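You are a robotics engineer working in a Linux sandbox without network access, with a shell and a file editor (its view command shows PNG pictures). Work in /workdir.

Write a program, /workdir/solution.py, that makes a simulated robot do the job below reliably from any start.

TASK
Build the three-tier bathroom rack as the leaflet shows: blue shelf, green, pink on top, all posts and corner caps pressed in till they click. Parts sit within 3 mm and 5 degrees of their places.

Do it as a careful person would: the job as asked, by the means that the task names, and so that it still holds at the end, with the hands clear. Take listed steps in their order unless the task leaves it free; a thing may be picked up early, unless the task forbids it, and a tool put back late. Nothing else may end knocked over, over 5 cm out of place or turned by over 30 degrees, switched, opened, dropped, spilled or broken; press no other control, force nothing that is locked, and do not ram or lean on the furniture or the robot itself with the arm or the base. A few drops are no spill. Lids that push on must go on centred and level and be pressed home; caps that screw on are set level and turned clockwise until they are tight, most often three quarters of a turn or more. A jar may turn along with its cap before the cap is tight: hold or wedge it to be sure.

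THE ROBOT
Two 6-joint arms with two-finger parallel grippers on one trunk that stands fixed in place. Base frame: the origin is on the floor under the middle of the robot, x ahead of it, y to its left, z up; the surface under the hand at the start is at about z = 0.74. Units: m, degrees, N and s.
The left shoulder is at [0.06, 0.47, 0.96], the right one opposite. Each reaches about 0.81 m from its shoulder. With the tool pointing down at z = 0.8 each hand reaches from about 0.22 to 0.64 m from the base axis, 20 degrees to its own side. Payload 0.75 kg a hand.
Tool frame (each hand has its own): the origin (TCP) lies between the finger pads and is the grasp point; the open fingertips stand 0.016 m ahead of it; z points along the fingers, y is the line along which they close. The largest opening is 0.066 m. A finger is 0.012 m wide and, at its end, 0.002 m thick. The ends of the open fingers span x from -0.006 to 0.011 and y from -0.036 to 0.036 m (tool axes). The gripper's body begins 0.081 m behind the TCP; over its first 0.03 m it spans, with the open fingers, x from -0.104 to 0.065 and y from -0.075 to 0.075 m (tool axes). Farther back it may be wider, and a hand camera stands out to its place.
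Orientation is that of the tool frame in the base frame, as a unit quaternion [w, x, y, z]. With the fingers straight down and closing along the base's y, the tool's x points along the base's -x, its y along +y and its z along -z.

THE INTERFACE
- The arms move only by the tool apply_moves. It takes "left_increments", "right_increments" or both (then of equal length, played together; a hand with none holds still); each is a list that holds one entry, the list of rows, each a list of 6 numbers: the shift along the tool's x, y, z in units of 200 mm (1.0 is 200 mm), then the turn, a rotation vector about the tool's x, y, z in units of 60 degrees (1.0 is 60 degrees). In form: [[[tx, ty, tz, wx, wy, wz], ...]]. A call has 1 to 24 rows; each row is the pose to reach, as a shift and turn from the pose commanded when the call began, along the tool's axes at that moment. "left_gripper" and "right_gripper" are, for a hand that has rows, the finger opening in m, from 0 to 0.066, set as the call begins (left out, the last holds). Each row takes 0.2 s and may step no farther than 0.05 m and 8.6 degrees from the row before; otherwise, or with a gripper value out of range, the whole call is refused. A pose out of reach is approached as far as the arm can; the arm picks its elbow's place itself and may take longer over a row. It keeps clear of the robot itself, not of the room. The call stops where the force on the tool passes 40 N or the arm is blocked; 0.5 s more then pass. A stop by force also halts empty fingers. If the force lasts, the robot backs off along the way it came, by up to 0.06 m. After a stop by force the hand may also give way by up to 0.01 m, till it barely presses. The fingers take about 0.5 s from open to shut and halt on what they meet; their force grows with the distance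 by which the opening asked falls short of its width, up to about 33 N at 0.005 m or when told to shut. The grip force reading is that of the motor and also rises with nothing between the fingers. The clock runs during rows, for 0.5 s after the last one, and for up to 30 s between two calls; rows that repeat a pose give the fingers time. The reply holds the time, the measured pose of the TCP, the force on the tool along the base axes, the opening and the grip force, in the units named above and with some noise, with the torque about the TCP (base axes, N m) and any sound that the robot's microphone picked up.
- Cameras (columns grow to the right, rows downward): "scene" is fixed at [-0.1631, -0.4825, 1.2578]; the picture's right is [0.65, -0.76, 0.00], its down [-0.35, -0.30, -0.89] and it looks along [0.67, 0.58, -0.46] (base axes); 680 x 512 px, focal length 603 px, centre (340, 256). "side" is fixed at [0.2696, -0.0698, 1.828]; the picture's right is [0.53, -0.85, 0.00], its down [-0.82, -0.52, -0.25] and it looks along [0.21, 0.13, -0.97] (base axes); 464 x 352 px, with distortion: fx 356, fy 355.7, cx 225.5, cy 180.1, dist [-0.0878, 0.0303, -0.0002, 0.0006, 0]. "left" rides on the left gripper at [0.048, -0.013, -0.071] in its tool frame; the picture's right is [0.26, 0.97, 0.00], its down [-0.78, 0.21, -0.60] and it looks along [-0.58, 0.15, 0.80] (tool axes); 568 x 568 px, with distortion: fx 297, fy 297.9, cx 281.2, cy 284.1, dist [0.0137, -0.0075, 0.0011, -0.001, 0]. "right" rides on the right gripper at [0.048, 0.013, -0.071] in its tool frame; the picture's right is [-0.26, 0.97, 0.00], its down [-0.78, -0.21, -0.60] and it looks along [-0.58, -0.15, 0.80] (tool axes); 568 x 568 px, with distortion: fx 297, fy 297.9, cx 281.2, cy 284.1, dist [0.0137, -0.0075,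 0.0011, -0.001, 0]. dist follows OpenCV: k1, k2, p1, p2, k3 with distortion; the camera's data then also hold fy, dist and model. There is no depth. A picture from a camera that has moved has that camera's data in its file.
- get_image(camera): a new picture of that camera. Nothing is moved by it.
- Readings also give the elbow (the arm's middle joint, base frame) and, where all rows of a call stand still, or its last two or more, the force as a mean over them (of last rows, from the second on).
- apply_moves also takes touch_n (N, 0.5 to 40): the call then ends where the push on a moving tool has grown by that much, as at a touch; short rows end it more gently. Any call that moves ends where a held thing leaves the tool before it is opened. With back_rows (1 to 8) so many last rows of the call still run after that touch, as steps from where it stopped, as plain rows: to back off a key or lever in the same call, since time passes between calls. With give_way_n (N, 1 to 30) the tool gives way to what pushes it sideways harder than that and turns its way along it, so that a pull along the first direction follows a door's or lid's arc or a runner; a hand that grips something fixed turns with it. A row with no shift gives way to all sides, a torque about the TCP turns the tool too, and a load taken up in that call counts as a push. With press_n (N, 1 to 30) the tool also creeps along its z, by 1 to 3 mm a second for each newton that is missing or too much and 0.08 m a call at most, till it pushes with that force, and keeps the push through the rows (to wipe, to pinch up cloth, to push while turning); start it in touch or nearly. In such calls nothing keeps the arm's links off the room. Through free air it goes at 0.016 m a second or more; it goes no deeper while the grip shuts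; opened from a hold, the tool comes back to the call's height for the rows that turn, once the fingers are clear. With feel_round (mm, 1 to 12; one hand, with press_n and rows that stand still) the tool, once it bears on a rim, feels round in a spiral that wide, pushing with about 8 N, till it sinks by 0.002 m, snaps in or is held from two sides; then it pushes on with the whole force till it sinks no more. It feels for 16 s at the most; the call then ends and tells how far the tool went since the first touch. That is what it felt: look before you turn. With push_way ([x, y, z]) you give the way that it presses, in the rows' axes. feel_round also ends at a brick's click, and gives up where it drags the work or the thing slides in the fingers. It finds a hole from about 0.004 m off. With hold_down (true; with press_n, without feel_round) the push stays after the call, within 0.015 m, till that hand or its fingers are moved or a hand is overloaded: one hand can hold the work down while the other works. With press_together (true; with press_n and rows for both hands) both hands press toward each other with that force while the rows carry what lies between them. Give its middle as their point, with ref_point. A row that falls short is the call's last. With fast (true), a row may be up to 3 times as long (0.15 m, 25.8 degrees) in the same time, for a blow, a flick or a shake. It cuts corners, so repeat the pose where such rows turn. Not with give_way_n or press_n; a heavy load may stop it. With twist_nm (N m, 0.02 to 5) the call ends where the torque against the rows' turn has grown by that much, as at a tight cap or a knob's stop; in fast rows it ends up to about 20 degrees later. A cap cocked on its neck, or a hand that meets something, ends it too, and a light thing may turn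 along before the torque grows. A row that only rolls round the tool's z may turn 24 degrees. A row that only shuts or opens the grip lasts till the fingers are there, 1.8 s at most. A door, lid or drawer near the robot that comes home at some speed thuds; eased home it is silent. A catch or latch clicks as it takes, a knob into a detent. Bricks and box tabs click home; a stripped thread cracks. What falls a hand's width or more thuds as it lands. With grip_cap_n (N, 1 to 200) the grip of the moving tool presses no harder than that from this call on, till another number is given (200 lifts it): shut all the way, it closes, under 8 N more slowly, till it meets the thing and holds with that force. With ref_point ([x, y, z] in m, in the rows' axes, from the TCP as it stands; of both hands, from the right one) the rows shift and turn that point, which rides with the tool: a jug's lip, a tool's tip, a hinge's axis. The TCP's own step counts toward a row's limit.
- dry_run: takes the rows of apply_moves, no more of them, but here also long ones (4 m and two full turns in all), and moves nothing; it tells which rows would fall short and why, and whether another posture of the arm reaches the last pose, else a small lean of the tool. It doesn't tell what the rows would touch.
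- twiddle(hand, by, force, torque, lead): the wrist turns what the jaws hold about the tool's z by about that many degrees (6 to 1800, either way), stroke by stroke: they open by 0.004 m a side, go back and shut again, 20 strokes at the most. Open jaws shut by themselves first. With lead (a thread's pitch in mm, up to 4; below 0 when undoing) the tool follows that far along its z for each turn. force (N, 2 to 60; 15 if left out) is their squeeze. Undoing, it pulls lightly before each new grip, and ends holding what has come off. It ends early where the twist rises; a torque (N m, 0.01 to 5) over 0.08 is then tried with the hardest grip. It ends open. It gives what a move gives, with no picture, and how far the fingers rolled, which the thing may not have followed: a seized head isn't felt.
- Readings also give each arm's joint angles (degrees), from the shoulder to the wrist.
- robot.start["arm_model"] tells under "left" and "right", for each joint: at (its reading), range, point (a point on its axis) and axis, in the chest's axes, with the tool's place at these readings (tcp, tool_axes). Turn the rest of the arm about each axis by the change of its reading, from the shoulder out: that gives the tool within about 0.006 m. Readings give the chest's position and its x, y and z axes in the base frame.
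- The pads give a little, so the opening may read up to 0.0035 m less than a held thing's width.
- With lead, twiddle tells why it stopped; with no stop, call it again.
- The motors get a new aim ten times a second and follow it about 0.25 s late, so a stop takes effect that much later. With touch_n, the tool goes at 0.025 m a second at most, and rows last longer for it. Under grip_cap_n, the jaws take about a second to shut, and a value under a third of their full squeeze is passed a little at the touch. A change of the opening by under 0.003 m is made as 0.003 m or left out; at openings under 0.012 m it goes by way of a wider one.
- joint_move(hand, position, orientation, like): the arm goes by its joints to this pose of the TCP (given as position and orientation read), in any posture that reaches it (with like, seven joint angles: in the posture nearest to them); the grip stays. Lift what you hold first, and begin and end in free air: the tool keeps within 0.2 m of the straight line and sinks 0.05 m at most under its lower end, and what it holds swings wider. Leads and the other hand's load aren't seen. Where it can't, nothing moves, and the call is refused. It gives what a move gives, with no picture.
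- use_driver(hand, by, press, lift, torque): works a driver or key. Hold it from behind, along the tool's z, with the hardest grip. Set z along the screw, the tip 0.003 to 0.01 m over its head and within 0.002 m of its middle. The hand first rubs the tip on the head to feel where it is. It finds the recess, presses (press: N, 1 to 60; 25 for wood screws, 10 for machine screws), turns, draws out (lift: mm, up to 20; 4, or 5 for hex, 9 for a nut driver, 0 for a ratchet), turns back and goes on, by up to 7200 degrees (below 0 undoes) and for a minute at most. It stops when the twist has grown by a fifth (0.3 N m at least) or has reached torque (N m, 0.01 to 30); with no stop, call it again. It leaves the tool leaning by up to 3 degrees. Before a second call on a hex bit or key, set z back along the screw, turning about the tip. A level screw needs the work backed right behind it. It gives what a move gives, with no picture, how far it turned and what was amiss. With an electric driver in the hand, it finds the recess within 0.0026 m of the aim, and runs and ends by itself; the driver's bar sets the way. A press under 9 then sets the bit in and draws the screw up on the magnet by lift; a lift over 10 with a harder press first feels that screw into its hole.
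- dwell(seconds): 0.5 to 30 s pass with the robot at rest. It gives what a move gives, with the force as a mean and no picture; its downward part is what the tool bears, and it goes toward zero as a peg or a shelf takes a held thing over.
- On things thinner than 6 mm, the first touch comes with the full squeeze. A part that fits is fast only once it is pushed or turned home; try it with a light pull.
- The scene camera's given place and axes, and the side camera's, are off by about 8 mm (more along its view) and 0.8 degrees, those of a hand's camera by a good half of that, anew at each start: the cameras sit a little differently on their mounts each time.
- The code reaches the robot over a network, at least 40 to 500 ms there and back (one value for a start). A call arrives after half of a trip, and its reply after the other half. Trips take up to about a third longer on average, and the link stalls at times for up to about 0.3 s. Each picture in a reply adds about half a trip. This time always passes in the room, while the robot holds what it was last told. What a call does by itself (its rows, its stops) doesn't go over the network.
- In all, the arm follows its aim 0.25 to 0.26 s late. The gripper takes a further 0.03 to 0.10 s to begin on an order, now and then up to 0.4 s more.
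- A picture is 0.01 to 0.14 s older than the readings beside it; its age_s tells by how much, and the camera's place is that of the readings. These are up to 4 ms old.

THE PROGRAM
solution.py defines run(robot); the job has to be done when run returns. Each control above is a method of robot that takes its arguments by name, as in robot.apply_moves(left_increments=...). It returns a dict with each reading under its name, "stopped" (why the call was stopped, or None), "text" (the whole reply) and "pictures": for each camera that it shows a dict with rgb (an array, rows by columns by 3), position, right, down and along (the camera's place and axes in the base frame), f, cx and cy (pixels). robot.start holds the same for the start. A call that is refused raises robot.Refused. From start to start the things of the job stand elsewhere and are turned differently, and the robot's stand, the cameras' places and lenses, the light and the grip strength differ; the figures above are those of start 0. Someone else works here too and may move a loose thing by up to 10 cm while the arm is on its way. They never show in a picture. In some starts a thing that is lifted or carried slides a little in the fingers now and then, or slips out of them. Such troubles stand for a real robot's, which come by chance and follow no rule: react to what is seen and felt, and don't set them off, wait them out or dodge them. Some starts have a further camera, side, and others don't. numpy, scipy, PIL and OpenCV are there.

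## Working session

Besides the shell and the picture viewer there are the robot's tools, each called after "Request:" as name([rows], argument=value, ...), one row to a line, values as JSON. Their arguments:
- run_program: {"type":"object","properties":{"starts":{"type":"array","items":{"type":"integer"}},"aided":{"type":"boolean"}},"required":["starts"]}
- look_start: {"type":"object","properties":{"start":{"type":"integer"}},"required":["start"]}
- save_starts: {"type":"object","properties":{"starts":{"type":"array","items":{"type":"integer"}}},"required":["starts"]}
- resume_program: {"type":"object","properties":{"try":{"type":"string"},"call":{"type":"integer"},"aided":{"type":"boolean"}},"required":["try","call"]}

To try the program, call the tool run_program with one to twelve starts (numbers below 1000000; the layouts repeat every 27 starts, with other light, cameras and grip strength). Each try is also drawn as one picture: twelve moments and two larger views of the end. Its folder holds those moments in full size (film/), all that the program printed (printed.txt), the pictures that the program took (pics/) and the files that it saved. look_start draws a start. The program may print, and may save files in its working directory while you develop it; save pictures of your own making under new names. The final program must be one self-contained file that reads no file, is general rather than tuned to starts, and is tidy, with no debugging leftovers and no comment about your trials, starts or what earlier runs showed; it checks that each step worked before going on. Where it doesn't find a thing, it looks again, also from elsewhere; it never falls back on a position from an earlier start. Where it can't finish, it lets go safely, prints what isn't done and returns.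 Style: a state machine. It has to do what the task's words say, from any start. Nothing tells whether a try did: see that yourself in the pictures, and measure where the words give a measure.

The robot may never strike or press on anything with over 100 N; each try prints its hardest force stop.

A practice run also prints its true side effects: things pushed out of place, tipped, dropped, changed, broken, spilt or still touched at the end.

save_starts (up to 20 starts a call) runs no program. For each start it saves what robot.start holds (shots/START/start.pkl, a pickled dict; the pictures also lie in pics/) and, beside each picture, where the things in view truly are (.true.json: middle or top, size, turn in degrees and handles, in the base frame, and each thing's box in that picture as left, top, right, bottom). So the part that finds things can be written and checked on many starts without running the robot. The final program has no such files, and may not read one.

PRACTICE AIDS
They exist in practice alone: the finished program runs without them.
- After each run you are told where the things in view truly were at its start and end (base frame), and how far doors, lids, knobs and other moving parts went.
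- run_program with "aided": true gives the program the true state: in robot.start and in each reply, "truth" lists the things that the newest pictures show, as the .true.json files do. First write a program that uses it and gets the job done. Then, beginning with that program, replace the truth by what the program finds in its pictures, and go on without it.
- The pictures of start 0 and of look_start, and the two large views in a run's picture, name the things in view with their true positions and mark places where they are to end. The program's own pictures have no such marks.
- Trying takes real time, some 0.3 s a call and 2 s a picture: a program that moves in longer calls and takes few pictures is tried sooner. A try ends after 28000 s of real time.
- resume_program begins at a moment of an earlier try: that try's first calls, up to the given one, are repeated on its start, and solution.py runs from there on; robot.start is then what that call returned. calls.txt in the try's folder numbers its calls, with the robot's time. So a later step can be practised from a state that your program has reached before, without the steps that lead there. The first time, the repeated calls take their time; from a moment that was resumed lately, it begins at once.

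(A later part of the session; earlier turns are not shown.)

```bash
cd /workdir; cat src/40_chain.py src/45_hand.py src/50_arm.py
```

```text
# -------------------------------------------------------------- kinematics

JOINTS = [0, 1, 3, 4, 5, 6]         # the readings' third joint doesn't exist
DOWN = np.diag([-1.0, 1.0, -1.0])   # fingers down, the camera toward the robot


def aimed(azimuth, tilt=0.0, roll=0.0):
    """Tool axes with the fingers swung up by tilt toward this azimuth."""
    return turn(Z * azimuth) @ turn(-Y * tilt) @ DOWN @ turn(Z * roll)


def about_z(a):
    c, s = np.cos(a), np.sin(a)
    return np.array([[c, -s, 0], [s, c, 0], [0, 0, 1]])


def about_y(a):
    c, s = np.cos(a), np.sin(a)
    return np.array([[c, 0, s], [0, 1, 0], [-s, 0, c]])


class Chain:
    """An arm's geometry: waist, shoulder, elbow and a three-axis wrist."""

    def __init__(self, model, chest):
        points, axes = np.array(model['point'])[JOINTS] + chest, np.array(model['axis'])[JOINTS]
        self.shoulder, elbow, wrist, tcp = points[1], points[2], points[4], np.array(model['tcp']) + chest
        self.upper, self.fore, self.hand = norm(elbow - self.shoulder), norm(wrist - elbow), norm(tcp - wrist)
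        self.signs = np.sign([axes[0] @ Z, 1, 1, axes[3] @ (wrist - elbow), 1, axes[5] @ (tcp - wrist)])
        self.home = self.angles(model['at'])
        rise = elbow - self.shoulder
        self.crank = np.arctan2(rise @ level(self.home[0]), rise[2]) - self.home[1]
        low, high = np.array(model['range'])[JOINTS].T * DEG
        # The elbow is kept bent, and the wrist off its straight, singular pose.
        self.low = np.maximum(low + 6 * DEG, np.array([-110, -70, 26, -180, 16, -180]) * DEG)
        self.high = np.minimum(high - np.array([6, 1.8, 6, 6, 6, 6]) * DEG,
                               np.array([110, 180, 150, 180, 118, 180]) * DEG)
        self.top = high - 0.1 * DEG

    def angles(self, reading):
        return np.array(reading, float)[JOINTS] * DEG * self.signs

    def frames(self, q):
        """A point on each joint's axis, the axes, and the tool's pose."""
        waist = about_z(q[0])
        elbow = self.shoulder + self.upper * (waist @ about_y(q[1] + self.crank)[:, 2])
        fore = waist @ about_y(q[1] + q[2])
        wrist = elbow + self.fore * fore[:, 2]
        rolled = fore @ about_z(q[3])
        R = rolled @ about_y(q[4]) @ about_z(q[5])
        return (np.array([self.shoulder, self.shoulder, elbow, wrist, wrist, wrist]),
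                np.array([Z, waist[:, 1], waist[:, 1], fore[:, 2], rolled[:, 1], R[:, 2]]),
                pose(R, wrist + self.hand * R[:, 2]))

    def forward(self, q):
        return self.frames(q)[2]

    def jacobian(self, q, point):
        """How a point that rides with the tool shifts and turns with each joint."""
        points, axes, _ = self.frames(q)
        return np.vstack([np.cross(axes, point - points).T, axes.T])

    def levers(self, q):
        """The arm of the gripper's weight about each joint."""
        points, axes, T = self.frames(q)
        arms = T[:3, 3] - 0.1 * T[:3, 2] - points
        return axes[:, 1] * arms[:, 0] - axes[:, 0] * arms[:, 1]

    def backward(self, T):
        """The joint angles for a tool pose, or None if it is too far."""
        d = T[:3, 3] - self.hand * T[:3, 2] - self.shoulder
        cos_bend = (d @ d - self.upper ** 2 - self.fore ** 2) / (2 * self.upper * self.fore)
        if abs(cos_bend) > 1:
            return None
        bend, waist = np.arccos(cos_bend), heading(d)
        lean = np.arctan2(np.hypot(d[0], d[1]), d[2]) - np.arctan2(
            self.fore * np.sin(bend), self.upper + self.fore * cos_bend)
        M = (about_z(waist) @ about_y(lean + bend)).T @ T[:3, :3]
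        return np.array([waist, lean - self.crank, bend + self.crank, np.arctan2(M[1, 2], M[0, 2]),
                         np.arccos(np.clip(M[2, 2], -1, 1)), np.arctan2(M[2, 1], -M[2, 0])])

    def allows(self, q, leeway):
        return bool((q > self.low - leeway).all() and (q < self.high + leeway).all())


# ------------------------------------------------------ the gripper's shape

OPEN = 0.066
FINGERTIP = 16 * MM     # how far the fingertips stand ahead of the TCP
PAD = 3 * MM            # how far the pads' middle lies along the tool's x


def finger_outlines(opening):
    """Convex pieces that cover what the hand's camera sees of the fingers."""
    finger = [(8, 0, 16), (-1.5, 0, 16), (8, 1, 16), (24, 32, -55), (-30, 8, -62), (-30, 90, -62)]
    slider = [(x, y, z) for y in (4, 60) for x, z in ((26.5, -46), (15, -42), (5, -60), (28, -60))]
    return [(np.array(piece) * MM + Y * opening / 2) * [1, s, 1] for s in (1, -1) for piece in (finger, slider)]


FINGER_STEPS = (16, 12, 7, 2, -4, -11, -20, -32, -45, -72)
FINGER_BOXES = 2 * (len(FINGER_STEPS) - 1)


def hand_boxes(opening):
    """Low and high corners of boxes round the fingers, then the rail, cameras and wrist."""
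    boxes = []
    for front, back in zip(FINGER_STEPS, FINGER_STEPS[1:]):
        d = min(16 - (front + 2 * back) / 3, 62)
        for s in (1, -1):
            ys = sorted(s * (opening / 2 / MM + np.array([0, 1.8 + 0.46 * d])))
            boxes.append([(-1.5 - 0.38 * d, ys[0], back), (8 + 0.27 * d, ys[1], front)])
    boxes += [[(-22, -76, -98), (24, 76, -71)], [(20, -27, -92), (56, 27, -69)], [(56, -27, -88), (65, 27, -78)],
              [(-105, -28, -140), (-20, 28, -93)], [(-34, -38, -225), (34, 38, -92)]]
    return np.array(boxes) * MM


def box_distances(P, boxes):
    """Signed distance of each point (rows) from each box (columns)."""
    out = np.maximum(boxes[:, 0] - P[:, None], P[:, None] - boxes[:, 1])
    return np.sqrt((np.maximum(out, 0) ** 2).sum(2)) + np.minimum(out.max(2), 0)


def box_corners(boxes):
    return np.concatenate([np.where(pick, boxes[:, 1], boxes[:, 0]) for pick in product((0, 1), repeat=3)])


# ------------------------------------------------------------------ an arm

class Trouble(Exception):
    """A step didn't go as planned; the state machine looks again."""


def quaternion_axes(wxyz):
    return Rotation.from_quat(np.roll(wxyz, -1)).as_matrix()


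def camera_pose(picture):
    u, _, v = np.linalg.svd(np.column_stack([picture['right'], picture['down'], picture['along']]))
    return pose(u @ v, picture['position'])


class Arm:
    """Moves one arm to true poses, in spite of its reading errors and friction.

    Joint angles are always as read. A joint starts to move only once its
    command leads it by its dead band, so the command is kept that far ahead.
    """

    BAND = np.array([0.13, 1.0, 0.4, 0.18, 0.28, 0.16]) * DEG
    STIFFNESS = np.array([4.0, 4.2, 5.0, 1.2, 1.2, 0.6]) / DEG

    def __init__(self, robot, side):
        self.robot, self.side = robot, side
        start = robot.start
        self.chain = Chain(start['arm_model'][side], np.array(start['chest position']))
        picture = start['pictures'].get(side) or robot.get_image(camera=side)['pictures'][side]
        self.gains = white_balance(picture['rgb'])
        self.given_mount = inverse(self.chain.forward(self.chain.home)) @ camera_pose(picture)
        self.errors = np.zeros(21)      # joint offsets, joint sag, camera mount, shift of the base
        self.calibrated = False
        self.band = self.BAND
        self.doubt = np.array([np.diag([DEG, 0.25 * band]) ** 2 for band in self.BAND])
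        self.load, self.clicks = None, 0
        self.read(start)
        self.command = self.q.copy()

    @property
    def mount(self):
        return nudged(self.given_mount, self.errors[12:18])

    @property
    def pose(self):
        return self.pose_at(self.q)

    def bent(self, q):
        """The true joint angles for these readings."""
        return q + self.errors[:6] + self.errors[6:12] * self.chain.levers(q)

    def pose_at(self, q):
        return shifted(self.chain.forward(self.bent(q)), self.errors[18:])

    def solve(self, T, leeway=0.0):
        """The readings at which the tool truly has this pose, or None."""
        true = self.chain.backward(shifted(T, -self.errors[18:]))
        if true is None:
            return None
        q = true - self.errors[:6]
        q = q + true - self.bent(q)
        return q if self.chain.allows(q, leeway) else None

    def azimuth(self, point):
        return heading(point - self.chain.shoulder)

    def read(self, reply):
        q = self.chain.angles(reply[self.side + '_joint angles'])
        T = pose(quaternion_axes(reply[self.side + '_orientation']), reply[self.side + '_position'])
        # The joint readings are rounded; the pose reading sharpens them.
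        trust = np.repeat([1 / (0.2 * MM), 1 / (0.1 * DEG)], 3)
        J = self.chain.jacobian(q, T[:3, 3]) * trust[:, None]
        error = gap(T, self.chain.forward(q)) * trust
        self.q = q + np.linalg.solve(J.T @ J + np.eye(6) / (0.05 * DEG) ** 2, J.T @ error)
        self.opening = reply[self.side + '_grip_width']
        self.force = np.array(reply[self.side + '_contact_force'])
        self.moment = np.array(reply[self.side + '_moment'])

    def look(self):
        picture = self.robot.get_image(camera=self.side)['pictures'][self.side]
        q = self.chain.backward(camera_pose(picture) @ inverse(self.given_mount))
        if q is not None and np.abs(q - self.q).max() < 3 * DEG:
            self.q = q
        return Shot(self, picture)

    def send(self, rows, opening=None):
        """One call of apply_moves; rows are poses relative to the command."""
        order = {self.side + '_increments': [[
            np.r_[row[:3, 3] / 0.2, turn_vector(row[:3, :3]) / (60 * DEG)].tolist() for row in rows]]}
        if opening is not None:
            order[self.side + '_gripper'] = float(np.clip(opening, 0, OPEN))
        reply = self.robot.apply_moves(**order)
        self.read(reply)
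        self.clicks += len(re.findall('snap|click', reply['text']))
        if reply['stopped'] or 'out of reach' in reply['text']:
            self.command = self.q.copy()
            self.doubt[:, 0, 0] += DEG ** 2
            raise Trouble(f"the {self.side} arm was stopped: {reply['stopped'] or 'out of reach'}")

    def play(self, commands, opening=None):
        """Run through these joint commands."""
        steps, last = [], self.command
        for q in np.minimum(commands, self.chain.top):
            step = gap(self.chain.forward(q), self.chain.forward(last))
            count = int(max(norm(step[:3]) / 0.044, norm(step[3:]) / (7.8 * DEG))) + 1
            steps += [last + (q - last) * (k + 1) / count for k in range(count)]
            last = q
        for chunk in np.array_split(steps, -(-len(steps) // 24)):
            back = inverse(self.chain.forward(self.command))
            self.send([back @ self.chain.forward(q) for q in chunk], opening)
            self.command, opening = chunk[-1], None

    def follow(self, path, touching=False, opening=None):
        """Take the joints along a path, leading each by its dead band."""
        commands, command, last, ways = [], self.command, self.q, np.zeros(6)
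        start = turned_at = self.q
        for q in path:
            moves = np.abs(q - last) > 0.03 * DEG
            turned_at = np.where(moves & (np.sign(q - last) != ways), last, turned_at)
            ways = np.where(moves, np.sign(q - last), ways)
            last = np.where(moves, q, last)
            command = np.where(moves, q + ways * self.band, command)
            commands.append(command)
        self.play(commands + commands[-1:], opening)
        if not touching:
            self.learn(ways, (self.q - turned_at) * ways > 0.1 * DEG, norm(np.ptp([start, *path], axis=0)))

    def learn(self, ways, followed, travel):
        """Kalman update of each joint's command and dead band, from how far it trails."""
        self.doubt += np.diag([0.05 * DEG + 0.012 * travel, 0.005 * DEG + 0.0003 * travel]) ** 2
        surprise = self.command - self.q - ways * self.band
        surprise = np.where(followed, surprise, ways * np.maximum(ways * surprise + 0.05 * DEG, 0))
        seen = np.c_[np.abs(ways), ways]
        spread = np.einsum('jab,jb->ja', self.doubt, seen)
        gain = spread / ((spread * seen).sum(1) + (0.14 * DEG) ** 2)[:, None]
        self.command = self.command - gain[:, 0] * surprise
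        self.band = np.clip(self.band + gain[:, 1] * surprise, 0.4 * self.BAND, 2.2 * self.BAND)
        self.doubt -= gain[:, :, None] * spread[:, None, :] * followed[:, None, None]

    def swing(self, *goals, opening=None):
        """Go through free air by the joints, easing in and out."""
        path, last = [], self.q
        for q in goals:
            way = gap(self.pose_at(q), self.pose_at(last))
            count = int(max(norm(way[:3]) / 0.03, np.abs(q - last).max() / (6 * DEG), norm(way[3:]) / (6 * DEG))) + 2
            path += [last + (q - last) * (1 - np.cos(np.pi * (k + 1) / count)) / 2 for k in range(count)]
            last = q
        self.follow(path, opening=opening)

    def line_to(self, T, step):
        """Joint angles along a straight line from here, or None."""
        start = self.pose
        way = gap(T, start)
        count = int(max(norm(way[:3]) / step, norm(way[3:]) / (4 * DEG))) + 1
        path = [self.solve(nudged(start, way * np.sin(np.pi / 2 * (k + 1) / count)), 3 * DEG) for k in range(count)]
        if any(q is None for q in path) or np.abs(np.diff([self.q] + path, axis=0)).max() > 40 * DEG:
            return None
        return path

    def slide(self, T, step=0.012, touching=False):
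        """Go straight to a pose."""
        path = self.line_to(T, step)
        if path is None:
            raise Trouble(f'the {self.side} arm cannot go straight there')
        self.follow(path, touching)

    def settle(self, T, point=(0, 0, 0), within=(0.6 * MM, 0.6 * MM, 1.2 * MM), axes=None, twist=1.0 * DEG, tries=7):
        """Trim till a point of the tool is where pose T puts it, within so much along these axes."""
        scale = belief(within, twist, T[:3, :3] if axes is None else axes)
        for attempt in range(tries + 1):
            here = self.pose
            error = np.r_[carry(T, point) - carry(here, point), gap(T, here)[3:]]
            misfit = np.sqrt(error @ scale @ error)
            if misfit < 1.1 + 0.08 * attempt or attempt == tries:
                return misfit
            J = self.chain.jacobian(self.bent(self.q), carry(here, point))
            effort = np.diag((self.band / self.band.min()) / DEG ** 2)
            change = np.linalg.solve(J.T @ scale @ J + effort, J.T @ scale @ error)
            self.follow([self.q + 0.85 * change])

    def press(self, point, force, travel):
        """Push a point of the tool straight down, harder and harder. True if it clicks.

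        Each joint's command is moved by what its spring needs to bear the
        force, so the tool neither leans nor shoves sideways.
        """
        clicks, start, rest = self.clicks, self.pose, self.command
        tip = carry(start, point)
        J = self.chain.jacobian(self.bent(self.q), tip)
        spring = lambda push: J[:3].T @ push / self.STIFFNESS
        push, side = 0.0, np.zeros(3)
        for _ in range(14):
            push += np.clip(force + 1 - self.force[2], 3, 6)
            self.play([rest + spring(side - push * Z) * t + self.command * 0 for t in (1, 1, 1)])
            error = gap(self.pose, start)
            sunk = tip[2] - carry(self.pose, point)[2]
            print('    press', round(push, 1), 'side', side, 'F', self.force, 'sunk', round(sunk / MM, 1), 'tip', (carry(self.pose, point) - tip) / MM, 'rot', error[3:] / DEG, 'lag', (self.command - self.q) / DEG, 'tau', -self.chain.jacobian(self.q, self.chain.forward(self.q)[:3, 3]).T @ np.r_[self.force, self.moment], self.clicks - clicks)
            if self.clicks > clicks or sunk > travel or self.force[2] > force:
                break
        self.play([self.command + (self.q - self.command) * t for t in (0.4, 0.8, 1)])
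        return self.clicks > clicks

    def grip(self, opening):
        """Set the fingers, with the arm standing still."""
        self.send([np.eye(4)] * 3, opening)
        return self.opening
```

```bash
cd /workdir; cat src/55_calibration.py src/60_space.py src/65_grips.py src/70_scene.py
```

```text
# ------------------------------------------------------------- calibration

class Calibration:
    """Finds both arms' reading errors from their views of shelves on the table.

    Each view has the shelf's place as three unknowns. They are tied to those of
    the view before, unless the shelf has been moved in between.
    """

    SPREAD = np.r_[[3 * DEG] * 6, np.array([0.02, 0.7, 0.7, 0.7, 0.7, 0.02]) * DEG,
                   [4 * MM] * 3, [0.5 * DEG] * 3, [1.5 * MM] * 3]

    def __init__(self, arms):
        self.arms, self.views = arms, []

    def add(self, shot, colour, found):
        T = found.pose
        spread = np.linalg.inv(found.information + belief(0.05, 0.5)) + np.diag(
            np.repeat([0.3 * MM, 0.08 * DEG], 3) ** 2)
        self.views.append((shot.arm, shot.q, inverse(shot.eye) @ T, np.linalg.inv(spread), colour))

    def solve(self):
        """Refit the errors. Gives the views' typical misfit in standard deviations."""
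        each = len(self.SPREAD)
        shared = each * len(self.arms)
        size = shared + 3 * len(self.views)
        sights = [arm.pose_at(q) @ arm.mount @ seen for arm, q, seen, _, _ in self.views]
        places = np.array([[T[0, 3], T[1, 3], heading(T[:3, 0])] for T in sights])
        for tie in np.geomspace(0.03, 0.1 * MM, 12):
            H, pull, misfits, before = np.zeros((size, size)), np.zeros(size), [], {}

            def add(columns, J, W, error):
                H[np.ix_(columns, columns)] += J.T @ W @ J
                pull[columns] += J.T @ W @ error

            for k, arm in enumerate(self.arms):
                add(each * k + np.arange(each), np.eye(each), np.diag(self.SPREAD ** -2), -arm.errors)
            for n, (arm, q, seen, W, colour) in enumerate(self.views):
                own = shared + 3 * n + np.arange(3)
                tool = arm.pose_at(q)
                eye = tool @ arm.mount
                T = eye @ seen
                error = gap(flat_pose(*places[n, :2], TABLE + SHELF_HEIGHT[colour], places[n, 2]), T)
                joints, R = arm.chain.jacobian(arm.bent(q), T[:3, 3]), tool[:3, :3]
                mount = np.block([[R, -skew(T[:3, 3] - eye[:3, 3]) @ R], [np.zeros((3, 3)), R]])
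                J = np.c_[joints, joints * arm.chain.levers(q), mount, np.eye(6, 3), -np.eye(6)[:, [0, 1, 5]]]
                misfits.append(np.sqrt(error @ W @ error / 6))
                trust = 1 / (1 + (misfits[-1] / (2 + tie / MM)) ** 2) ** 2
                add(np.r_[each * self.arms.index(arm) + np.arange(each), own], J, W * trust, error)
                if colour in before:
                    m, others = before[colour]
                    jump = places[m] - places[n]
                    jump[2] = wrapped(jump[2], np.pi)
                    W = np.diag((np.array([1, 1, 10]) * tie) ** -2)
                    trust = 1 / (1 + jump @ W @ jump / 9) ** 2
                    add(np.r_[own, others], np.c_[np.eye(3), -np.eye(3)], W * trust, jump)
                before[colour] = n, own
            step = np.linalg.solve(H, pull)
            for k, arm in enumerate(self.arms):
                arm.errors = arm.errors + step[each * k:each * (k + 1)]
            places += step[shared:].reshape(-1, 3)
        self.covariance = np.linalg.inv(H)
        self.places, self.misfits = places, np.array(misfits)
        return float(np.median(misfits))


# -------------------------------------------------------------- free space
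# An obstacle is a cloud of balls: rows of x, y, z and radius.

ROBOT_FRONT = 0.16
ROOM_HALF_WIDTH = 0.84
SWEEP = np.array([0.6, 0.6, 0.5, 0.25, 0.25, 0.15])     # how far the hand moves as each joint turns
BODY_MARGIN = 4 * MM        # the hand's body keeps this much farther off than its fingers


def balls(points, radius):
    points = np.reshape(points, (-1, 3))
    return np.c_[points, np.full(len(points), radius)]


def beads(a, b, spacing):
    return np.linspace(a, b, int(norm(np.subtract(b, a)) / spacing) + 2)


def lattice(low, high, spacing):
    """Points that fill a box."""
    ticks = [np.unique(np.linspace(a, b, int((b - a) / spacing) + 2)) for a, b in zip(low, high)]
    return np.stack(np.meshgrid(*ticks), -1).reshape(-1, 3)


def outline(half, height, spacing):
    corners = np.array([[1, 1, 0], [-1, 1, 0], [-1, -1, 0], [1, -1, 0]]) * [*half, 0] + Z * height
    return np.vstack([beads(a, b, spacing) for a, b in zip(corners, np.roll(corners, 1, 0))])


def shelf_cloud(T):
    half = SHELF_HALF - 2 * MM
    points = [outline(half, -2 * MM, 0.006), outline(half, -0.018, 0.01), outline(half, -0.032, 0.01),
              lattice([*-half, -0.032], [*half, -0.032], 0.03)]
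    return np.vstack([balls(carry(T, np.vstack(points)), 2 * MM), balls(carry(T, HOLES - 0.008 * Z), 0.011)])


def pin_cloud(kind, T):
    body = beads(0.004 * Z, (kind.body - 0.006) * Z, 0.007)
    pegs = np.array([-0.009, kind.top - 0.005])[:, None] * Z
    return np.vstack([balls(carry(T, body), kind.radius), balls(carry(T, pegs), 6 * MM)])


def stand_cloud(T):
    half = STAND_HALF - 2 * MM
    points = [outline(half, -2 * MM, 0.005), lattice([*-half, -2 * MM], [*half, -2 * MM], 0.012)]
    return balls(carry(T, np.vstack(points)), 2 * MM)


def arm_cloud(arm, q):
    points, T = arm.chain.frames(arm.bent(q))[0], arm.pose_at(q)
    boxes = hand_boxes(arm.opening)
    return np.vstack([
        balls(beads(points[1], points[2], 0.03), 0.06), balls(beads(points[2], points[3], 0.02), 0.04),
        balls(carry(T, np.vstack([lattice(*box, 0.008) for box in boxes[:12]])), 0.0),
        balls(carry(T, np.vstack([lattice(*box, 0.022) for box in boxes[12:]])), 3 * MM)])


@dataclass
class Load:
    """What a hand holds: a pin's kind or a shelf's colour, and its pose in the tool."""
    what: object
    grasp: np.ndarray

    @property
    def box(self):
        if self.what in COLOURS:
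            return np.array([[[*-SHELF_HALF, -SHELF_HEIGHT[self.what]], [*SHELF_HALF, 0]]])
        r = self.what.radius
        return np.array([[[-r, -r, -PEG], [r, r, self.what.top]]])

    @property
    def held_at(self):
        """How high up a pin the pads hold it."""
        return carry(inverse(self.grasp), (PAD, 0, FINGERTIP - 6 * MM))[2]

    def cloud(self, T):
        return shelf_cloud(T) if self.what in COLOURS else pin_cloud(self.what, T)


def joint_distance(a, b):
    return np.abs(b - a) @ SWEEP


class Space:
    """The room that an arm has among obstacles, with a given opening and load."""

    def __init__(self, arm, obstacles, opening=None, load=None):
        self.arm, self.load = arm, load
        self.cloud = np.vstack([np.zeros((0, 4)), *obstacles])
        self.boxes = hand_boxes(arm.opening if opening is None else opening)
        self.fingers, self.body = box_corners(self.boxes[:FINGER_BOXES]), box_corners(self.boxes[FINGER_BOXES:])

    def clearance(self, q, low_work=0.0):
        """The least gap round the arm; low_work lets the fingers that much nearer the table."""
        points, _, T = self.arm.chain.frames(self.arm.bent(q))
        T = shifted(T, self.arm.errors[18:])
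        body, tips = carry(T, self.body), carry(T, self.fingers)
        P, radii = carry(inverse(T), self.cloud[:, :3]), self.cloud[:, 3]
        gaps = [0.08, body[:, 2].min() - TABLE - BODY_MARGIN, body[:, 0].min() - ROBOT_FRONT,
                ROOM_HALF_WIDTH - np.abs(body[:, 1]).max()]
        near = (np.abs(P + 0.1 * Z) - radii[:, None] < [0.19, 0.15, 0.2]).all(1)
        if near.any():
            distances = box_distances(P[near], self.boxes) - radii[near, None]
            gaps += [distances[:, :FINGER_BOXES].min(), distances[:, FINGER_BOXES:].min() - BODY_MARGIN]
        if self.load is not None:
            tips = np.vstack([tips, carry(T @ self.load.grasp, box_corners(self.load.box))])
            gaps.append((box_distances(carry(inverse(self.load.grasp), P), self.load.box)[:, 0] - radii).min(initial=1))
        fore = points[3] - points[2]
        offsets = self.cloud[:, :3] - points[2]
        offsets -= np.clip(offsets @ fore / (fore @ fore), 0, 1)[:, None] * fore
        gaps.append((np.linalg.norm(offsets, axis=1) - radii).min(initial=1) - 0.04)
        return min(*gaps, tips[:, 2].min() - TABLE + low_work)

    @property
    def margin(self):
        return 0.02 if self.arm.calibrated else 0.05

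    def passable(self, a, b):
        """Whether the joints may go straight from a to b; close to an end, the gap may be as small as there."""
        count = int(joint_distance(a, b) / 0.025) + 2
        first, last = (self.clearance(q) - 0.006 for q in (a, b))
        return all(self.clearance(a + (b - a) * k / count)
                   > min(first + k * 0.004, last + (count - k) * 0.004, self.margin) for k in range(1, count))

    def raised(self, q, lift):
        """The same tool axes, higher up, and drawn in if the reach needs it."""
        T = self.arm.pose_at(q)
        for inward in (0, 0.03, 0.06, 0.1, 0.15, 0.2):
            higher = self.arm.solve(shifted(T, lift * Z - inward * level(q[0])))
            if higher is not None and np.abs(higher - q).max() < 100 * DEG:
                return higher
        return q

    def route(self, goal):
        """Joint angles to pass on the way to a goal, or None."""
        start = self.arm.q
        for up, down in ((0, 0), (0.06, 0), (0, 0.06), (0.06, 0.06), (0.13, 0.06), (0.06, 0.13), (0.13, 0.13),
                         (0.24, 0.13), (0.13, 0.24), (0.24, 0.24)):
            stops = [self.raised(q, lift) for q, lift in ((start, up), (goal, down)) if lift]
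            if all(self.clearance(q) > self.margin for q in stops) and all(
                    self.passable(a, b) for a, b in zip([start] + stops, stops + [goal])):
                return stops + [goal]
        return self.search(start, goal)

    def search(self, start, goal):
        """Grow ways at random from both ends till two of them meet."""
        random, sides, chain = np.random.default_rng(0), ([[start]], [[goal]]), self.arm.chain
        for n in range(1500):
            own, other = sides[n % 2], sides[1 - n % 2]
            way = own[random.integers(len(own))]
            q = np.clip(way[-1] + random.normal(size=6) * random.uniform(0.03, 0.15) / SWEEP, chain.low, chain.high)
            if self.clearance(q) > self.margin and self.passable(way[-1], q):
                own.append(way + [q])
                rest = min(other, key=lambda rest: joint_distance(q, rest[-1]))
                if self.passable(q, rest[-1]):
                    return self.shortened((own[-1] + rest[::-1])[::1 - 2 * (n % 2)])[1:]
        return None

    def shortened(self, path):
        if len(path) < 3:
            return path
        k = next(k for k in range(len(path) - 1, 0, -1) if k == 1 or self.passable(path[0], path[k]))
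        return path[:1] + self.shortened(path[k:])


# ------------------------------------------------------------------- grips

STANDOFF = 0.055        # a hand takes its last look from this far back


@dataclass
class Grip:
    """One way to hold a part."""
    grasp: np.ndarray       # the part's pose in the tool
    width: float
    opening: float
    cost: float


def backed(T, distance):
    return shifted(T, -distance * T[:3, 2])


def grasp_at(axes, point, depth):
    """A part's pose in a tool with these axes, whose fingertips pass this point of it by depth."""
    return inverse(pose(axes, point - axes @ (PAD, 0, FINGERTIP - depth)))


def top_grips(kind, leans=(0,), peg=False):
    """Grips from a pin's end: of its top, or of a cap's peg."""
    height, depth, width = ((-8 * MM, 5.5 * MM, 12 * MM) if peg else (8 * MM, 5.5 * MM, 22 * MM) if kind is CAP
                            else (55 * MM, 11 * MM, 18 * MM))
    return [Grip(grasp_at(aimed(spin * DEG, lean * DEG + np.pi * peg, roll), height * Z, depth),
                 width, width + 16 * MM, (lean / 25) ** 2)
            for lean in leans for spin in range(0, 360, 15) for roll in (0, np.pi)[:1 + bool(lean)]]


def side_grips(kind, height, width, skews=(0,), play=14 * MM):
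    """Grips of a lying pin, whose x points down; skews turn the hand from square to the pin."""
    grips = []
    for askew, spin, lean, roll in product(skews, range(-24, 25, 8), range(-54, 55, 6), (0, np.pi)):
        opening = width + play - abs(spin) / 6 * MM
        axes = turn(X * askew * DEG) @ aimed(spin * DEG, (90 + lean) * DEG, roll)
        corner = 4.8 * MM * abs(axes[0, 0]) + (opening / 2 + 2 * MM) * abs(axes[0, 1])
        depth = min((kind.radius - 1.0 * MM - corner) / axes[0, 2], kind.radius - 2.5 * MM)
        if depth > 3.5 * MM:
            cost = (spin / 20) ** 2 + (lean / 30) ** 2 + (wrapped(askew, 90) / 20) ** 2
            grips.append(Grip(grasp_at(axes, height * Z, depth), width, opening, cost))
    return grips


PEG_GRIPS = side_grips(CAP, -10.5 * MM, 12 * MM)
HEAD_GRIPS = side_grips(CAP, 6 * MM, 22 * MM, play=12 * MM)
ROUGH_GRIPS = (side_grips(CAP, 6 * MM, 23 * MM, (0, -12, 12, -24, 24, -36, 36), 10 * MM)
               + side_grips(CAP, 2 * MM, 32 * MM, (90, 78, 102, 66, 114), 10 * MM))


def wall_grips():
    """Grips of a shelf by one of its walls."""
    grips = []
    for side, slip, lean, roll in product(range(4), (0, -0.02, 0.02, -0.04, 0.04), (0, -12, 12, -24, 24), (0, np.pi)):
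        outward, along = level(side * np.pi / 2), level((side + 1) * np.pi / 2)
        point = outward * (SHELF_HALF[side % 2] - SHELF_WALL / 2) + along * slip - 0.012 * Z
        if side % 2 or abs(slip) < 0.03:
            grips.append(Grip(grasp_at(aimed(heading(along), lean * DEG, roll), point, 0.012), SHELF_WALL, 0.024,
                              0.4 * (1 - side % 2) + (slip / 0.025) ** 2 + (lean / 15) ** 2))
    return grips


WALL_GRIPS = wall_grips()
STAND_GRIPS = top_grips(POST, (0, 9, 18, 27, 36, 45))


def strain(arm, q):
    """A cost for a posture near the joints' limits, or far from where the arm is."""
    room = np.minimum(q - arm.chain.low, arm.chain.high - q)
    return 0.5 * np.exp(-room / (5 * DEG)).sum() + 0.06 * np.abs(q - arm.q).sum() + 0.1 * q[3] ** 2


def best_grip(arm, obstacles, part, grips, further=lambda grip: 0.0):
    """The best of these grips that the arm can reach for a part at this pose, with its cost.

    further gives what it costs to go on with a grip, or None if that can't be done.
    """
    options = []
    for grip in grips:
        tool = part @ inverse(grip.grasp)
        q = arm.solve(tool)
        if q is not None:
            options.append((grip.cost + strain(arm, q), grip, tool, q))
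    best, spaces = (np.inf, None), {}
    for cost, grip, tool, q in sorted(options, key=lambda option: option[0]):
        if cost >= best[0]:
            break
        way = [q] + [arm.solve(backed(tool, back)) for back in (0.015, STANDOFF)]
        if any(q is None for q in way) or np.abs(np.diff(way, axis=0)).max() > 50 * DEG:
            continue
        if grip.opening not in spaces:
            spaces[grip.opening] = Space(arm, obstacles, grip.opening)
        room = min(spaces[grip.opening].clearance(q, low_work=0.02) for q in way)
        extra = further(grip) if room > 0 else None
        if extra is not None:
            best = min(best, (cost + extra + 3 * np.exp(-room / (4 * MM)), grip), key=lambda option: option[0])
    return best
# --------------------------------------------------------------- the scene

NEIGHBOURS = balls(lattice((0.28, -0.62, TABLE), (0.85, -0.52, TABLE + 0.22), 0.03), 0.01)
UNEXPLORED = balls(np.vstack([lattice((0.3, -0.45, TABLE + 0.09), (0.7, 0.7, TABLE + 0.09), 0.04),
                              lattice((0.72, -0.45, TABLE), (0.72, 0.6, TABLE + 0.3), 0.03)]), 0.01)


@dataclass(eq=False)
class Pin:
    """A loose post or cap. If it lies, its x points down."""
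    kind: PinKind
    pose: np.ndarray

    @property
    def upright(self):
        return abs(self.pose[2, 2]) > 0.7

    @property
    def middle(self):
        return carry(self.pose, (self.kind.top - PEG) / 2 * Z)


class Scene:
    """Where things were last seen, and how far the rack has got."""

    def __init__(self):
        self.shelves = {}       # those that stand on the table; the blue one carries the rack
        self.pins = []
        self.stand = None
        self.keep_out = [NEIGHBOURS, UNEXPLORED]
        self.tiers = 1
        self.seated = set()     # tier and corner of each pin in the rack

    def tier_pose(self, tier):
        return shifted(self.shelves['blue'], tier * TIER * Z)

    def seat(self, tier, corner):
        return self.tier_pose(tier) @ pose(None, HOLES[corner])

    def rack_pins(self):
        return [Pin(TIER_PINS[tier], self.seat(tier, corner)) for tier, corner in sorted(self.seated)]

    def obstacles(self, without=None):
        """Clouds of everything but one loose pin or shelf."""
        clouds = list(self.keep_out)
        clouds += [shelf_cloud(T) for colour, T in self.shelves.items() if colour != without]
        clouds += [shelf_cloud(self.tier_pose(tier)) for tier in range(1, self.tiers)]
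        clouds += [pin_cloud(pin.kind, pin.pose) for pin in self.pins + self.rack_pins() if pin is not without]
        return clouds + ([] if self.stand is None else [stand_cloud(self.stand)])

    def note_tier(self, tier, T):
        self.shelves['blue'] = flat_pose(T[0, 3], T[1, 3], TABLE + SHELF_HEIGHT['blue'], heading(T[:3, 0]))
```

```bash
cd /workdir; cat src/75_hands.py src/80_eyes.py
```

```text
# ------------------------------------------------------- what the hands do

SEARCH_PATTERN = np.array([0 * X, 0 * X, X, -X, Y, -Y]) * 1.5 * MM
HANDOVER_GRIPS = {'post': top_grips(POST), 'head': top_grips(CAP), 'peg': top_grips(CAP, peg=True)}


def sight_pin(shots, kind, expected, prior, reaches=(12, 8, 5, 3, 2, 2)):
    return fit(shots, pin_marks(kind), expected, prior, reaches)


def spread_in(T, shift, spin):
    """A belief in pose T, given in mm and degrees along its own axes."""
    return belief(np.array(shift) * MM, np.array(spin) * DEG, T[:3, :3])


class Hands:
    """The two arms' skills. Each checks its own result and raises Trouble if it is amiss."""

    def __init__(self, robot, scene):
        self.scene = scene
        self.left, self.right = Arm(robot, 'left'), Arm(robot, 'right')

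    def other(self, arm):
        return self.right if arm is self.left else self.left

    def other_cloud(self, arm):
        other = self.other(arm)
        held = [] if other.load is None else [other.load.cloud(other.pose @ other.load.grasp)]
        return np.vstack([arm_cloud(other, other.q)] + held)

    # Travel

    def travel(self, arm, q, opening=None):
        """Go to a posture round all that is known. False if there is no way."""
        widest = max(arm.opening, opening or 0)
        if Space(arm, [self.other_cloud(arm)], widest, arm.load).clearance(q, low_work=1) < 0.018:
            return False
        route = Space(arm, self.scene.obstacles() + [self.other_cloud(arm)], widest, arm.load).route(q)
        if route is not None:
            arm.swing(*route, opening=opening)
        return route is not None

    def park(self, arm):
        rest = arm.chain.shoulder + (0.27, -0.1 * np.sign(arm.chain.shoulder[1]) * (arm is self.right), 0.15)
        axes = aimed(arm.azimuth(rest), 0, np.clip(arm.q[5], -90 * DEG, 90 * DEG))
        if not self.travel(arm, arm.solve(pose(axes, rest))):
            raise Trouble(f'the {arm.side} arm finds no way to its rest')

    def go(self, arm, T, opening=None):
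        """Go to a tool pose, sending the other arm away if it is in the way."""
        q = arm.solve(T)
        if q is None:
            raise Trouble(f'out of the {arm.side} arm\'s reach')
        if not self.travel(arm, q, opening):
            self.park(self.other(arm))
            if not self.travel(arm, q, opening):
                raise Trouble(f'the {arm.side} arm finds no way')

    # Gripping

    def close_on(self, arm, tool, grip, what):
        """Come in along the fingers, shut them, and feel whether the part is between them."""
        arm.slide(backed(tool, 4 * MM))
        arm.settle(backed(tool, 2 * MM), (PAD, 0, FINGERTIP), (0.8 * MM, 1.2 * MM, 1.8 * MM), twist=1.5 * DEG)
        if norm(gap(tool, arm.pose)[:3]) > 6 * MM:
            raise Trouble(f'something is in the way of the {arm.side} hand')
        arm.slide(tool, touching=True)
        if not max(grip.width - 5 * MM, 0.8 * MM) < arm.grip(0) < grip.width + 3 * MM:
            width = arm.opening
            arm.grip(grip.opening)
            arm.slide(backed(tool, STANDOFF))
            raise Trouble(f'the {arm.side} hand shut to {width / MM:.1f} mm on a {what}')

    def let_go(self, arm, play=12 * MM, back=0.045):
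        """Open a little and draw back along the fingers."""
        arm.load = None
        arm.grip(arm.opening + play)
        for distance in (back, back / 2):
            if arm.line_to(backed(arm.pose, distance), 0.01) is not None:
                return arm.slide(backed(arm.pose, distance))

    def gauge_pin(self, arm, shot):
        """Measure how the pin sits in the fingers."""
        kind, grasp = arm.load.what, arm.load.grasp
        prior = belief((2 * MM, 0.5 * MM, 2 * MM), (0.6 * DEG, 4 * DEG, 0.6 * DEG), shot.tool[:3, :3])
        found = sight_pin([shot], kind, shot.tool @ grasp, prior, (10, 7, 5, 3, 2, 2))
        DEBUG('gauge', shot, kind, found, shot.tool @ grasp)
        if found.share < 0.4:
            raise Trouble(f'the {kind.name} is not seen in the {arm.side} hand')
        arm.load.grasp = inverse(shot.tool) @ found.pose

    def pick_pin(self, arm, pin, grips):
        """Take a loose post or cap, after a close look at it."""
        for _ in range(4):
            _, grip = best_grip(arm, self.scene.obstacles(pin), pin.pose, grips)
            if grip is None:
                raise Trouble(f'the {arm.side} hand has no grip on a {pin.kind.name}')
            hover = backed(pin.pose @ inverse(grip.grasp), STANDOFF)
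            way = gap(hover, arm.pose)
            if norm(way[:3]) < 8 * MM and norm(way[3:]) < 7 * DEG and abs(arm.opening - grip.opening) < 4 * MM:
                break
            self.go(arm, hover, grip.opening)
            shot = arm.look()
            prior = (spread_in(pin.pose, (8, 8, 2), (1.5, 1.5, 0.1)) if pin.upright
                     else spread_in(pin.pose, (2, 8, 8), (15, 1.5, 0.1)))
            found = sight_pin([shot], pin.kind, pin.pose, prior)
            DEBUG('pick', shot, pin.kind, found, pin.pose)
            if found.share < 0.45:
                raise Trouble(f'the {pin.kind.name} is not where it was')
            pin.pose = found.pose
        else:
            raise Trouble(f'the {pin.kind.name} keeps shifting')
        self.close_on(arm, pin.pose @ inverse(grip.grasp), grip, pin.kind.name)
        self.scene.pins.remove(pin)
        arm.load = Load(pin.kind, inverse(arm.pose) @ pin.pose)
        arm.slide(shifted(arm.pose, 0.03 * Z), 0.008)
        self.gauge_pin(arm, arm.look())
        return grip

    # From hand to hand

    def plan_handover(self, giver, grips):
        """A posture of the giver from which the other hand can take the pin, and that grip."""
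        taker, side = self.other(giver), np.sign(giver.chain.shoulder[1])
        random, options = np.random.default_rng(0), []
        for _ in range(2500):
            place = random.uniform((0.32, -0.2, 0.93), (0.52, 0.2, 1.15))
            azimuth, tilt, roll = random.uniform((10, 20, -180), (110, 100, 180)) * DEG
            tool, grip = pose(aimed(side * azimuth, tilt, roll), place), grips[random.integers(len(grips))]
            q_take = taker.solve(tool)
            q_give = None if q_take is None else giver.solve(tool @ grip.grasp @ inverse(giver.load.grasp))
            if q_give is not None:
                sight = unit(tool[:3, :3] @ (0.07 * Z - taker.mount[:3, 3]))
                cost = strain(taker, q_take) + strain(giver, q_give) + 2 * sight[2] + 3 * place[2]
                options.append((cost, q_give, tool, grip))
        obstacles, best = self.scene.obstacles(), (np.inf, None, None)
        for cost, q_give, tool, grip in sorted(options, key=lambda option: option[0]):
            if cost >= best[0]:
                break
            way = [taker.solve(backed(tool, back)) for back in (0, STANDOFF)]
            away = giver.solve(backed(giver.pose_at(q_give), 0.045))
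            if way[1] is None or away is None or np.abs([way[1] - way[0], away - q_give]).max() > 30 * DEG:
                continue
            room = min([Space(taker, obstacles, grip.opening).clearance(q) for q in way]
                       + [Space(giver, obstacles, None, giver.load).clearance(q) for q in (q_give, away)])
            between = Space(taker, [arm_cloud(giver, q_give)], grip.opening).clearance(way[0])
            if room > 0.022 and between > 1 * MM:
                best = min(best, (cost + 2 * np.exp(-between / (3 * MM)), q_give, grip), key=lambda b: b[0])
        if best[1] is None:
            raise Trouble('no way to pass the part from hand to hand')
        return best[1:]

    def hand_over(self, giver):
        """The other hand takes the pin by its free end."""
        taker, load = self.other(giver), giver.load
        if load.what is POST:
            if load.held_at > POST.body / 2:
                load.grasp = load.grasp @ POST_ENDS_SWAPPED
            grips = HANDOVER_GRIPS['post']
        else:
            grips = HANDOVER_GRIPS['peg' if load.held_at > 0 else 'head']
        q, grip = self.plan_handover(giver, grips)
        print('handover', q / DEG, giver.pose_at(q)[:3, 3], taker.solve(giver.pose_at(q) @ load.grasp @ inverse(grip.grasp)) / DEG)
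        self.go(giver, giver.pose_at(q))
        pin = giver.pose @ load.grasp
        self.go(taker, backed(pin @ inverse(grip.grasp), STANDOFF), grip.opening)
        giver.grip(0)
        pin, shot = giver.pose @ load.grasp, taker.look()
        found = sight_pin([shot], load.what, pin, spread_in(pin, 3, (2, 2, 0.1)))
        DEBUG('take', shot, load.what, found, pin)
        if found.share < 0.35:
            raise Trouble(f'the {taker.side} hand does not see the {load.what.name} that it is to take')
        self.close_on(taker, found.pose @ inverse(grip.grasp), grip, load.what.name)
        taker.load = Load(load.what, inverse(taker.pose) @ found.pose)
        self.let_go(giver)

    # Building

    def sight_tier(self, shot, tier):
        """The pose of the rack's top shelf."""
        expected, load = self.scene.tier_pose(tier), shot.arm.load
        pins, hidden = self.scene.rack_pins(), None
        if load is not None and load.what in COLOURS:
            hidden = cv2.dilate(shot.coloured(load.what).astype(np.uint8), np.ones((25, 25), np.uint8))
        elif load is not None:
            pins.append(Pin(load.what, shot.tool @ load.grasp))
        view = shot.without([carry(pin.pose, piece) for pin in pins if pin.pose[2, 3] > expected[2, 3] - 0.01
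                             for piece in pin.kind.pieces], hidden)
        found = refine_shelf(view, COLOURS[tier], expected, spread_in(expected, (10, 10, 3), (1, 1, 3)))
        DEBUG('tier', view, COLOURS[tier], found, expected)
        if not good_shelf(found):
            raise Trouble('the rack is not where it was')
        self.scene.note_tier(tier, found.pose)
        return found.pose

    def pose_over(self, seat, grasp, centre):
        """The tool pose that brings a held pin to a seat, with the camera over the shelf."""
        arm, options = self.left, []
        space = Space(arm, self.scene.obstacles())
        for spin in np.arange(24) * np.pi / 12:
            tool = seat @ pose(turn(Z * spin)) @ inverse(grasp)
            way = [arm.solve(shifted(tool, lift * Z)) for lift in (-0.005, 0.045)]
            if way[0] is not None and way[1] is not None and space.clearance(way[1]) > 0.01:
                facing = unit(centre - seat[:3, 3]) @ tool[:3, 0]
                options.append((strain(arm, way[0]) + strain(arm, way[1]) - min(facing, 0.6), tool))
        if not options:
            raise Trouble('a corner of the rack is out of reach')
        return min(options, key=lambda option: option[0])[1]

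    def seat_pin(self, tier, corner):
        """Put the left hand's pin into a corner and let go. True if it has clicked."""
        arm, scene = self.left, self.scene
        tool = self.pose_over(scene.seat(tier, corner), arm.load.grasp, scene.tier_pose(tier)[:3, 3])
        self.go(arm, shifted(tool, 0.04 * Z))
        clicks = arm.clicks
        for offset in SEARCH_PATTERN:
            shot = arm.look()
            self.gauge_pin(arm, shot)
            shelf, grasp = self.sight_tier(shot, tier), arm.load.grasp
            seat = pose(frame_along(shelf[:3, 2], (shot.tool @ grasp)[:3, 0]),
                        carry(shelf, HOLES[corner]) + offset)
            tool, tip = seat @ inverse(grasp), carry(grasp, -PEG * Z)
            if self.feel_in(tool, tip, PEG):
                break
            arm.slide(shifted(tool, 0.04 * Z))
        else:
            raise Trouble(f'the {arm.load.what.name} does not find its hole')
        clicked = arm.clicks > clicks or arm.press(tip, 20, 5 * MM)
        scene.seated.add((tier, corner))
        self.let_go(arm)
        return clicked

    def feel_in(self, tool, point, depth, twist=1.0 * DEG):
        """Lower the left hand's load over the last bit of a plug fit. False if it sits on the rim."""
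        arm = self.left
        above = shifted(tool, (depth + 4 * MM) * Z)
        arm.slide(above)
        m = arm.settle(above, point, axes=np.eye(3), twist=twist)
        for lift, leeway in ((depth - 8 * MM, 5 * MM), (0, 6 * MM)):
            arm.slide(shifted(tool, lift * Z), 0.004, touching=True)
            print('  feel_in', round(m, 2), lift, (carry(arm.pose, point) - carry(tool, point)) / MM, arm.force)
            if (carry(arm.pose, point) - carry(tool, point))[2] > lift + leeway:
                return False
        return True

    def press_home(self, tier, corner, height, opening):
        """Press with the fingertips on a corner of the rack, this high above a shelf. True if it clicks."""
        arm, scene = self.left, self.scene
        grasp = grasp_at(DOWN, height * Z, 0)
        tool = self.pose_over(scene.seat(tier, corner), grasp, scene.tier_pose(tier)[:3, 3])
        self.go(arm, shifted(tool, 0.04 * Z), opening)
        shelf = self.sight_tier(arm.look(), tier)
        tip = np.array([PAD, 0, FINGERTIP])
        tool = shifted(tool, carry(shelf, HOLES[corner] + height * Z) - carry(tool, tip))
        arm.slide(shifted(tool, 6 * MM * Z))
        arm.settle(shifted(tool, 6 * MM * Z), tip)
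        arm.slide(tool, 0.004, touching=True)
        clicked = arm.press(tip, 32, 8 * MM)
        arm.slide(shifted(tool, 0.03 * Z))
        return clicked

    # Shelves

    def gauge_shelf(self, arm, shot):
        """Measure how the shelf sits in the fingers."""
        colour, expected = arm.load.what, shot.tool @ arm.load.grasp
        found = refine_shelf(shot, colour, expected, belief(4 * MM, 3 * DEG))
        DEBUG('held', shot, colour, found, expected)
        if not good_shelf(found, 25):
            raise Trouble(f'the {colour} shelf is not seen in the hand')
        arm.load.grasp = inverse(shot.tool) @ found.pose

    def shelf_goal(self, grasp, place, heights):
        """Cost and tool pose for holding a shelf at a place, either way round, and this far above it."""
        arm, options = self.left, []
        for half_turn in (0, np.pi):
            tool = place @ pose(turn(Z * half_turn)) @ inverse(grasp)
            way = [arm.solve(shifted(tool, lift * Z)) for lift in heights]
            if all(q is not None for q in way):
                options.append((max(strain(arm, q) for q in way), tool))
        return min(options, key=lambda option: option[0], default=(None, None))

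    def pick_shelf(self, colour, place):
        """Take a shelf by a wall, so that it can be set down at this place."""
        arm, scene = self.left, self.scene
        for _ in range(4):
            shelf = scene.shelves[colour]
            _, grip = best_grip(arm, scene.obstacles(colour), shelf, WALL_GRIPS,
                                lambda grip: self.shelf_goal(grip.grasp, place, (-0.005, 0.05))[0])
            if grip is None:
                raise Trouble(f'no grip on the {colour} shelf')
            hover = backed(shelf @ inverse(grip.grasp), STANDOFF)
            way = gap(hover, arm.pose)
            if norm(way[:3]) < 8 * MM and norm(way[3:]) < 5 * DEG:
                break
            self.go(arm, hover, grip.opening)
            shot = arm.look()
            found = refine_shelf(shot, colour, shelf, spread_in(shelf, (10, 10, 3), (1, 1, 3)))
            DEBUG('shelf', shot, colour, found, shelf)
            if not good_shelf(found):
                raise Trouble(f'the {colour} shelf is not where it was')
            scene.shelves[colour] = found.pose
        else:
            raise Trouble(f'the {colour} shelf keeps shifting')
        self.close_on(arm, shelf @ inverse(grip.grasp), grip, 'shelf')
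        arm.load = Load(colour, inverse(arm.pose) @ scene.shelves.pop(colour))
        arm.slide(shifted(arm.pose, 0.03 * Z), 0.008)
        self.gauge_shelf(arm, arm.look())

    def set_shelf_down(self, place):
        arm, colour = self.left, self.left.load.what
        _, tool = self.shelf_goal(arm.load.grasp, place, (0, 0.04))
        self.go(arm, shifted(tool, 0.04 * Z))
        self.gauge_shelf(arm, arm.look())
        _, tool = self.shelf_goal(arm.load.grasp, place, (0, 0.04))
        arm.slide(shifted(tool, -3 * MM * Z), 0.008, touching=True)
        self.scene.shelves[colour] = tool @ arm.load.grasp
        self.let_go(arm, 18 * MM)

    def seat_shelf(self):
        """Lower the held shelf on to the four posts and let go."""
        arm, scene = self.left, self.scene
        tier = scene.tiers
        for offset in SEARCH_PATTERN:
            _, tool = self.shelf_goal(arm.load.grasp, scene.tier_pose(tier), (0, 0.04))
            aside = (carry(tool, arm.load.grasp[:3, 3]) - tool[:3, 3]) * [1, 1, 0]
            self.go(arm, shifted(tool, aside + 0.045 * Z))
            self.sight_tier(arm.look(), tier - 1)
            place = shifted(scene.tier_pose(tier), offset)
            self.go(arm, shifted(self.shelf_goal(arm.load.grasp, place, (0, 0.04))[1], 0.03 * Z))
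            self.gauge_shelf(arm, arm.look())
            _, tool = self.shelf_goal(arm.load.grasp, place, (0, 0.04))
            if self.feel_in(tool, arm.load.grasp[:3, 3], PEG, 0.35 * DEG):
                self.gauge_shelf(arm, arm.look())
                heights = carry(arm.pose @ arm.load.grasp, HOLES)[:, 2] - place[2, 3]
                print('  corner heights', heights / MM)
                if heights.max() < 7 * MM:
                    scene.tiers += 1
                    return self.let_go(arm, 18 * MM)
            arm.slide(shifted(arm.pose, 0.03 * Z))
            self.gauge_shelf(arm, arm.look())
        raise Trouble('the shelf does not find the posts')


# -------------------------------------------------------- what the eyes do

SHELF_LOOKOUTS = ((0.42, 0.16), (0.40, 0.44), (0.60, 0.52), (0.58, 0.22), (0.45, 0.62), (0.45, -0.05))
TABLE_LOOKOUTS = ((0.34, 0.62), (0.56, 0.58), (0.60, 0.38), (0.35, 0.40), (0.34, 0.20), (0.60, 0.20),
                  (0.46, 0.10), (0.62, 0.04), (0.36, 0.02), (0.36, -0.08), (0.60, -0.04), (0.48, -0.12),
                  (0.62, -0.20), (0.34, -0.22), (0.56, -0.36), (0.36, -0.38))


class Eyes:
    """Looks for the parts with the hand cameras and keeps the scene up to date."""

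    def __init__(self, hands):
        self.hands, self.scene = hands, hands.scene
        self.random = np.random.default_rng(0)

    def look_at(self, arm, point, distances=(0.17, 0.3), choices=12):
        """A picture of a point, from the steepest of some random postures that show it."""
        space, options = Space(arm, self.scene.obstacles(), OPEN, arm.load), []
        for _ in range(4000):
            distance = self.random.uniform(*distances)
            swerve, tilt, roll = self.random.uniform((-50, -25, -130), (50, 55, 130)) * DEG
            axes = aimed(arm.azimuth(point) + swerve, tilt, roll)
            tool = pose(axes, point - axes @ (-0.12 * distance, 0, distance))
            q = arm.solve(tool)
            if q is not None and space.clearance(q) > space.margin + 5 * MM:
                slant = angle_between(carry(tool, arm.mount[:3, 3]) - point, Z)
                options.append((2 * slant ** 2 + strain(arm, q), tool))
                if len(options) == choices:
                    break
        if not options:
            raise Trouble(f'the {arm.side} camera cannot be brought to see a place')
        self.hands.go(arm, min(options, key=lambda option: option[0])[1], None if arm.load else OPEN)
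        return arm.look()

    def spot_shelves(self, shot, colours):
        found = {colour: find_shelf(shot, colour, TABLE + SHELF_HEIGHT[colour]) for colour in colours}
        found = {colour: fit_ for colour, fit_ in found.items() if fit_ is not None}
        self.scene.shelves.update({colour: fit_.pose for colour, fit_ in found.items()})
        return found

    def find_shelves(self):
        for x, y in SHELF_LOOKOUTS * 2:
            self.spot_shelves(self.look_at(self.hands.left, np.array([x, y, TABLE]), (0.26, 0.36)), COLOURS)
            if len(self.scene.shelves) == len(COLOURS):
                return
        raise Trouble('not all shelves are seen')

    def calibrate(self):
        """Look at the shelves from many sides till each arm's errors are known."""
        hands, shelves = self.hands, self.scene.shelves
        calibration, shots = Calibration([hands.left, hands.right]), []
        for arm, farthest in ((hands.left, 0.28), (hands.right, 0.4)):
            hands.park(hands.other(arm))
            for n in range(30):
                nearest = min(COLOURS, key=lambda colour: shelves[colour][1, 3])
                colour = COLOURS[n % 3] if arm is hands.left else nearest
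                shots.append(self.look_at(arm, shelves[colour][:3, 3], (0.14, farthest), choices=1))
                for colour, found in self.spot_shelves(shots[-1], COLOURS).items():
                    calibration.add(shots[-1], colour, found)
                useful = {tuple(view[1]) for view in calibration.views if view[0] is arm}
                if len(useful) > 3 and calibration.solve() < 2.5 and len(useful) >= 12:
                    break
            else:
                raise Trouble(f'the {arm.side} arm cannot be calibrated')
            arm.calibrated = True
            print(arm.side, n, np.median(calibration.misfits), arm.errors / np.r_[[DEG] * 12, [MM] * 3, [DEG] * 3, [MM] * 3])
        for shot in shots:
            shot.relocate()
        return shots

    def sweep(self, points):
        hands = self.hands
        return [self.look_at(hands.left if y > 0 else hands.right, np.array([x, y, TABLE])) for x, y in points]
```

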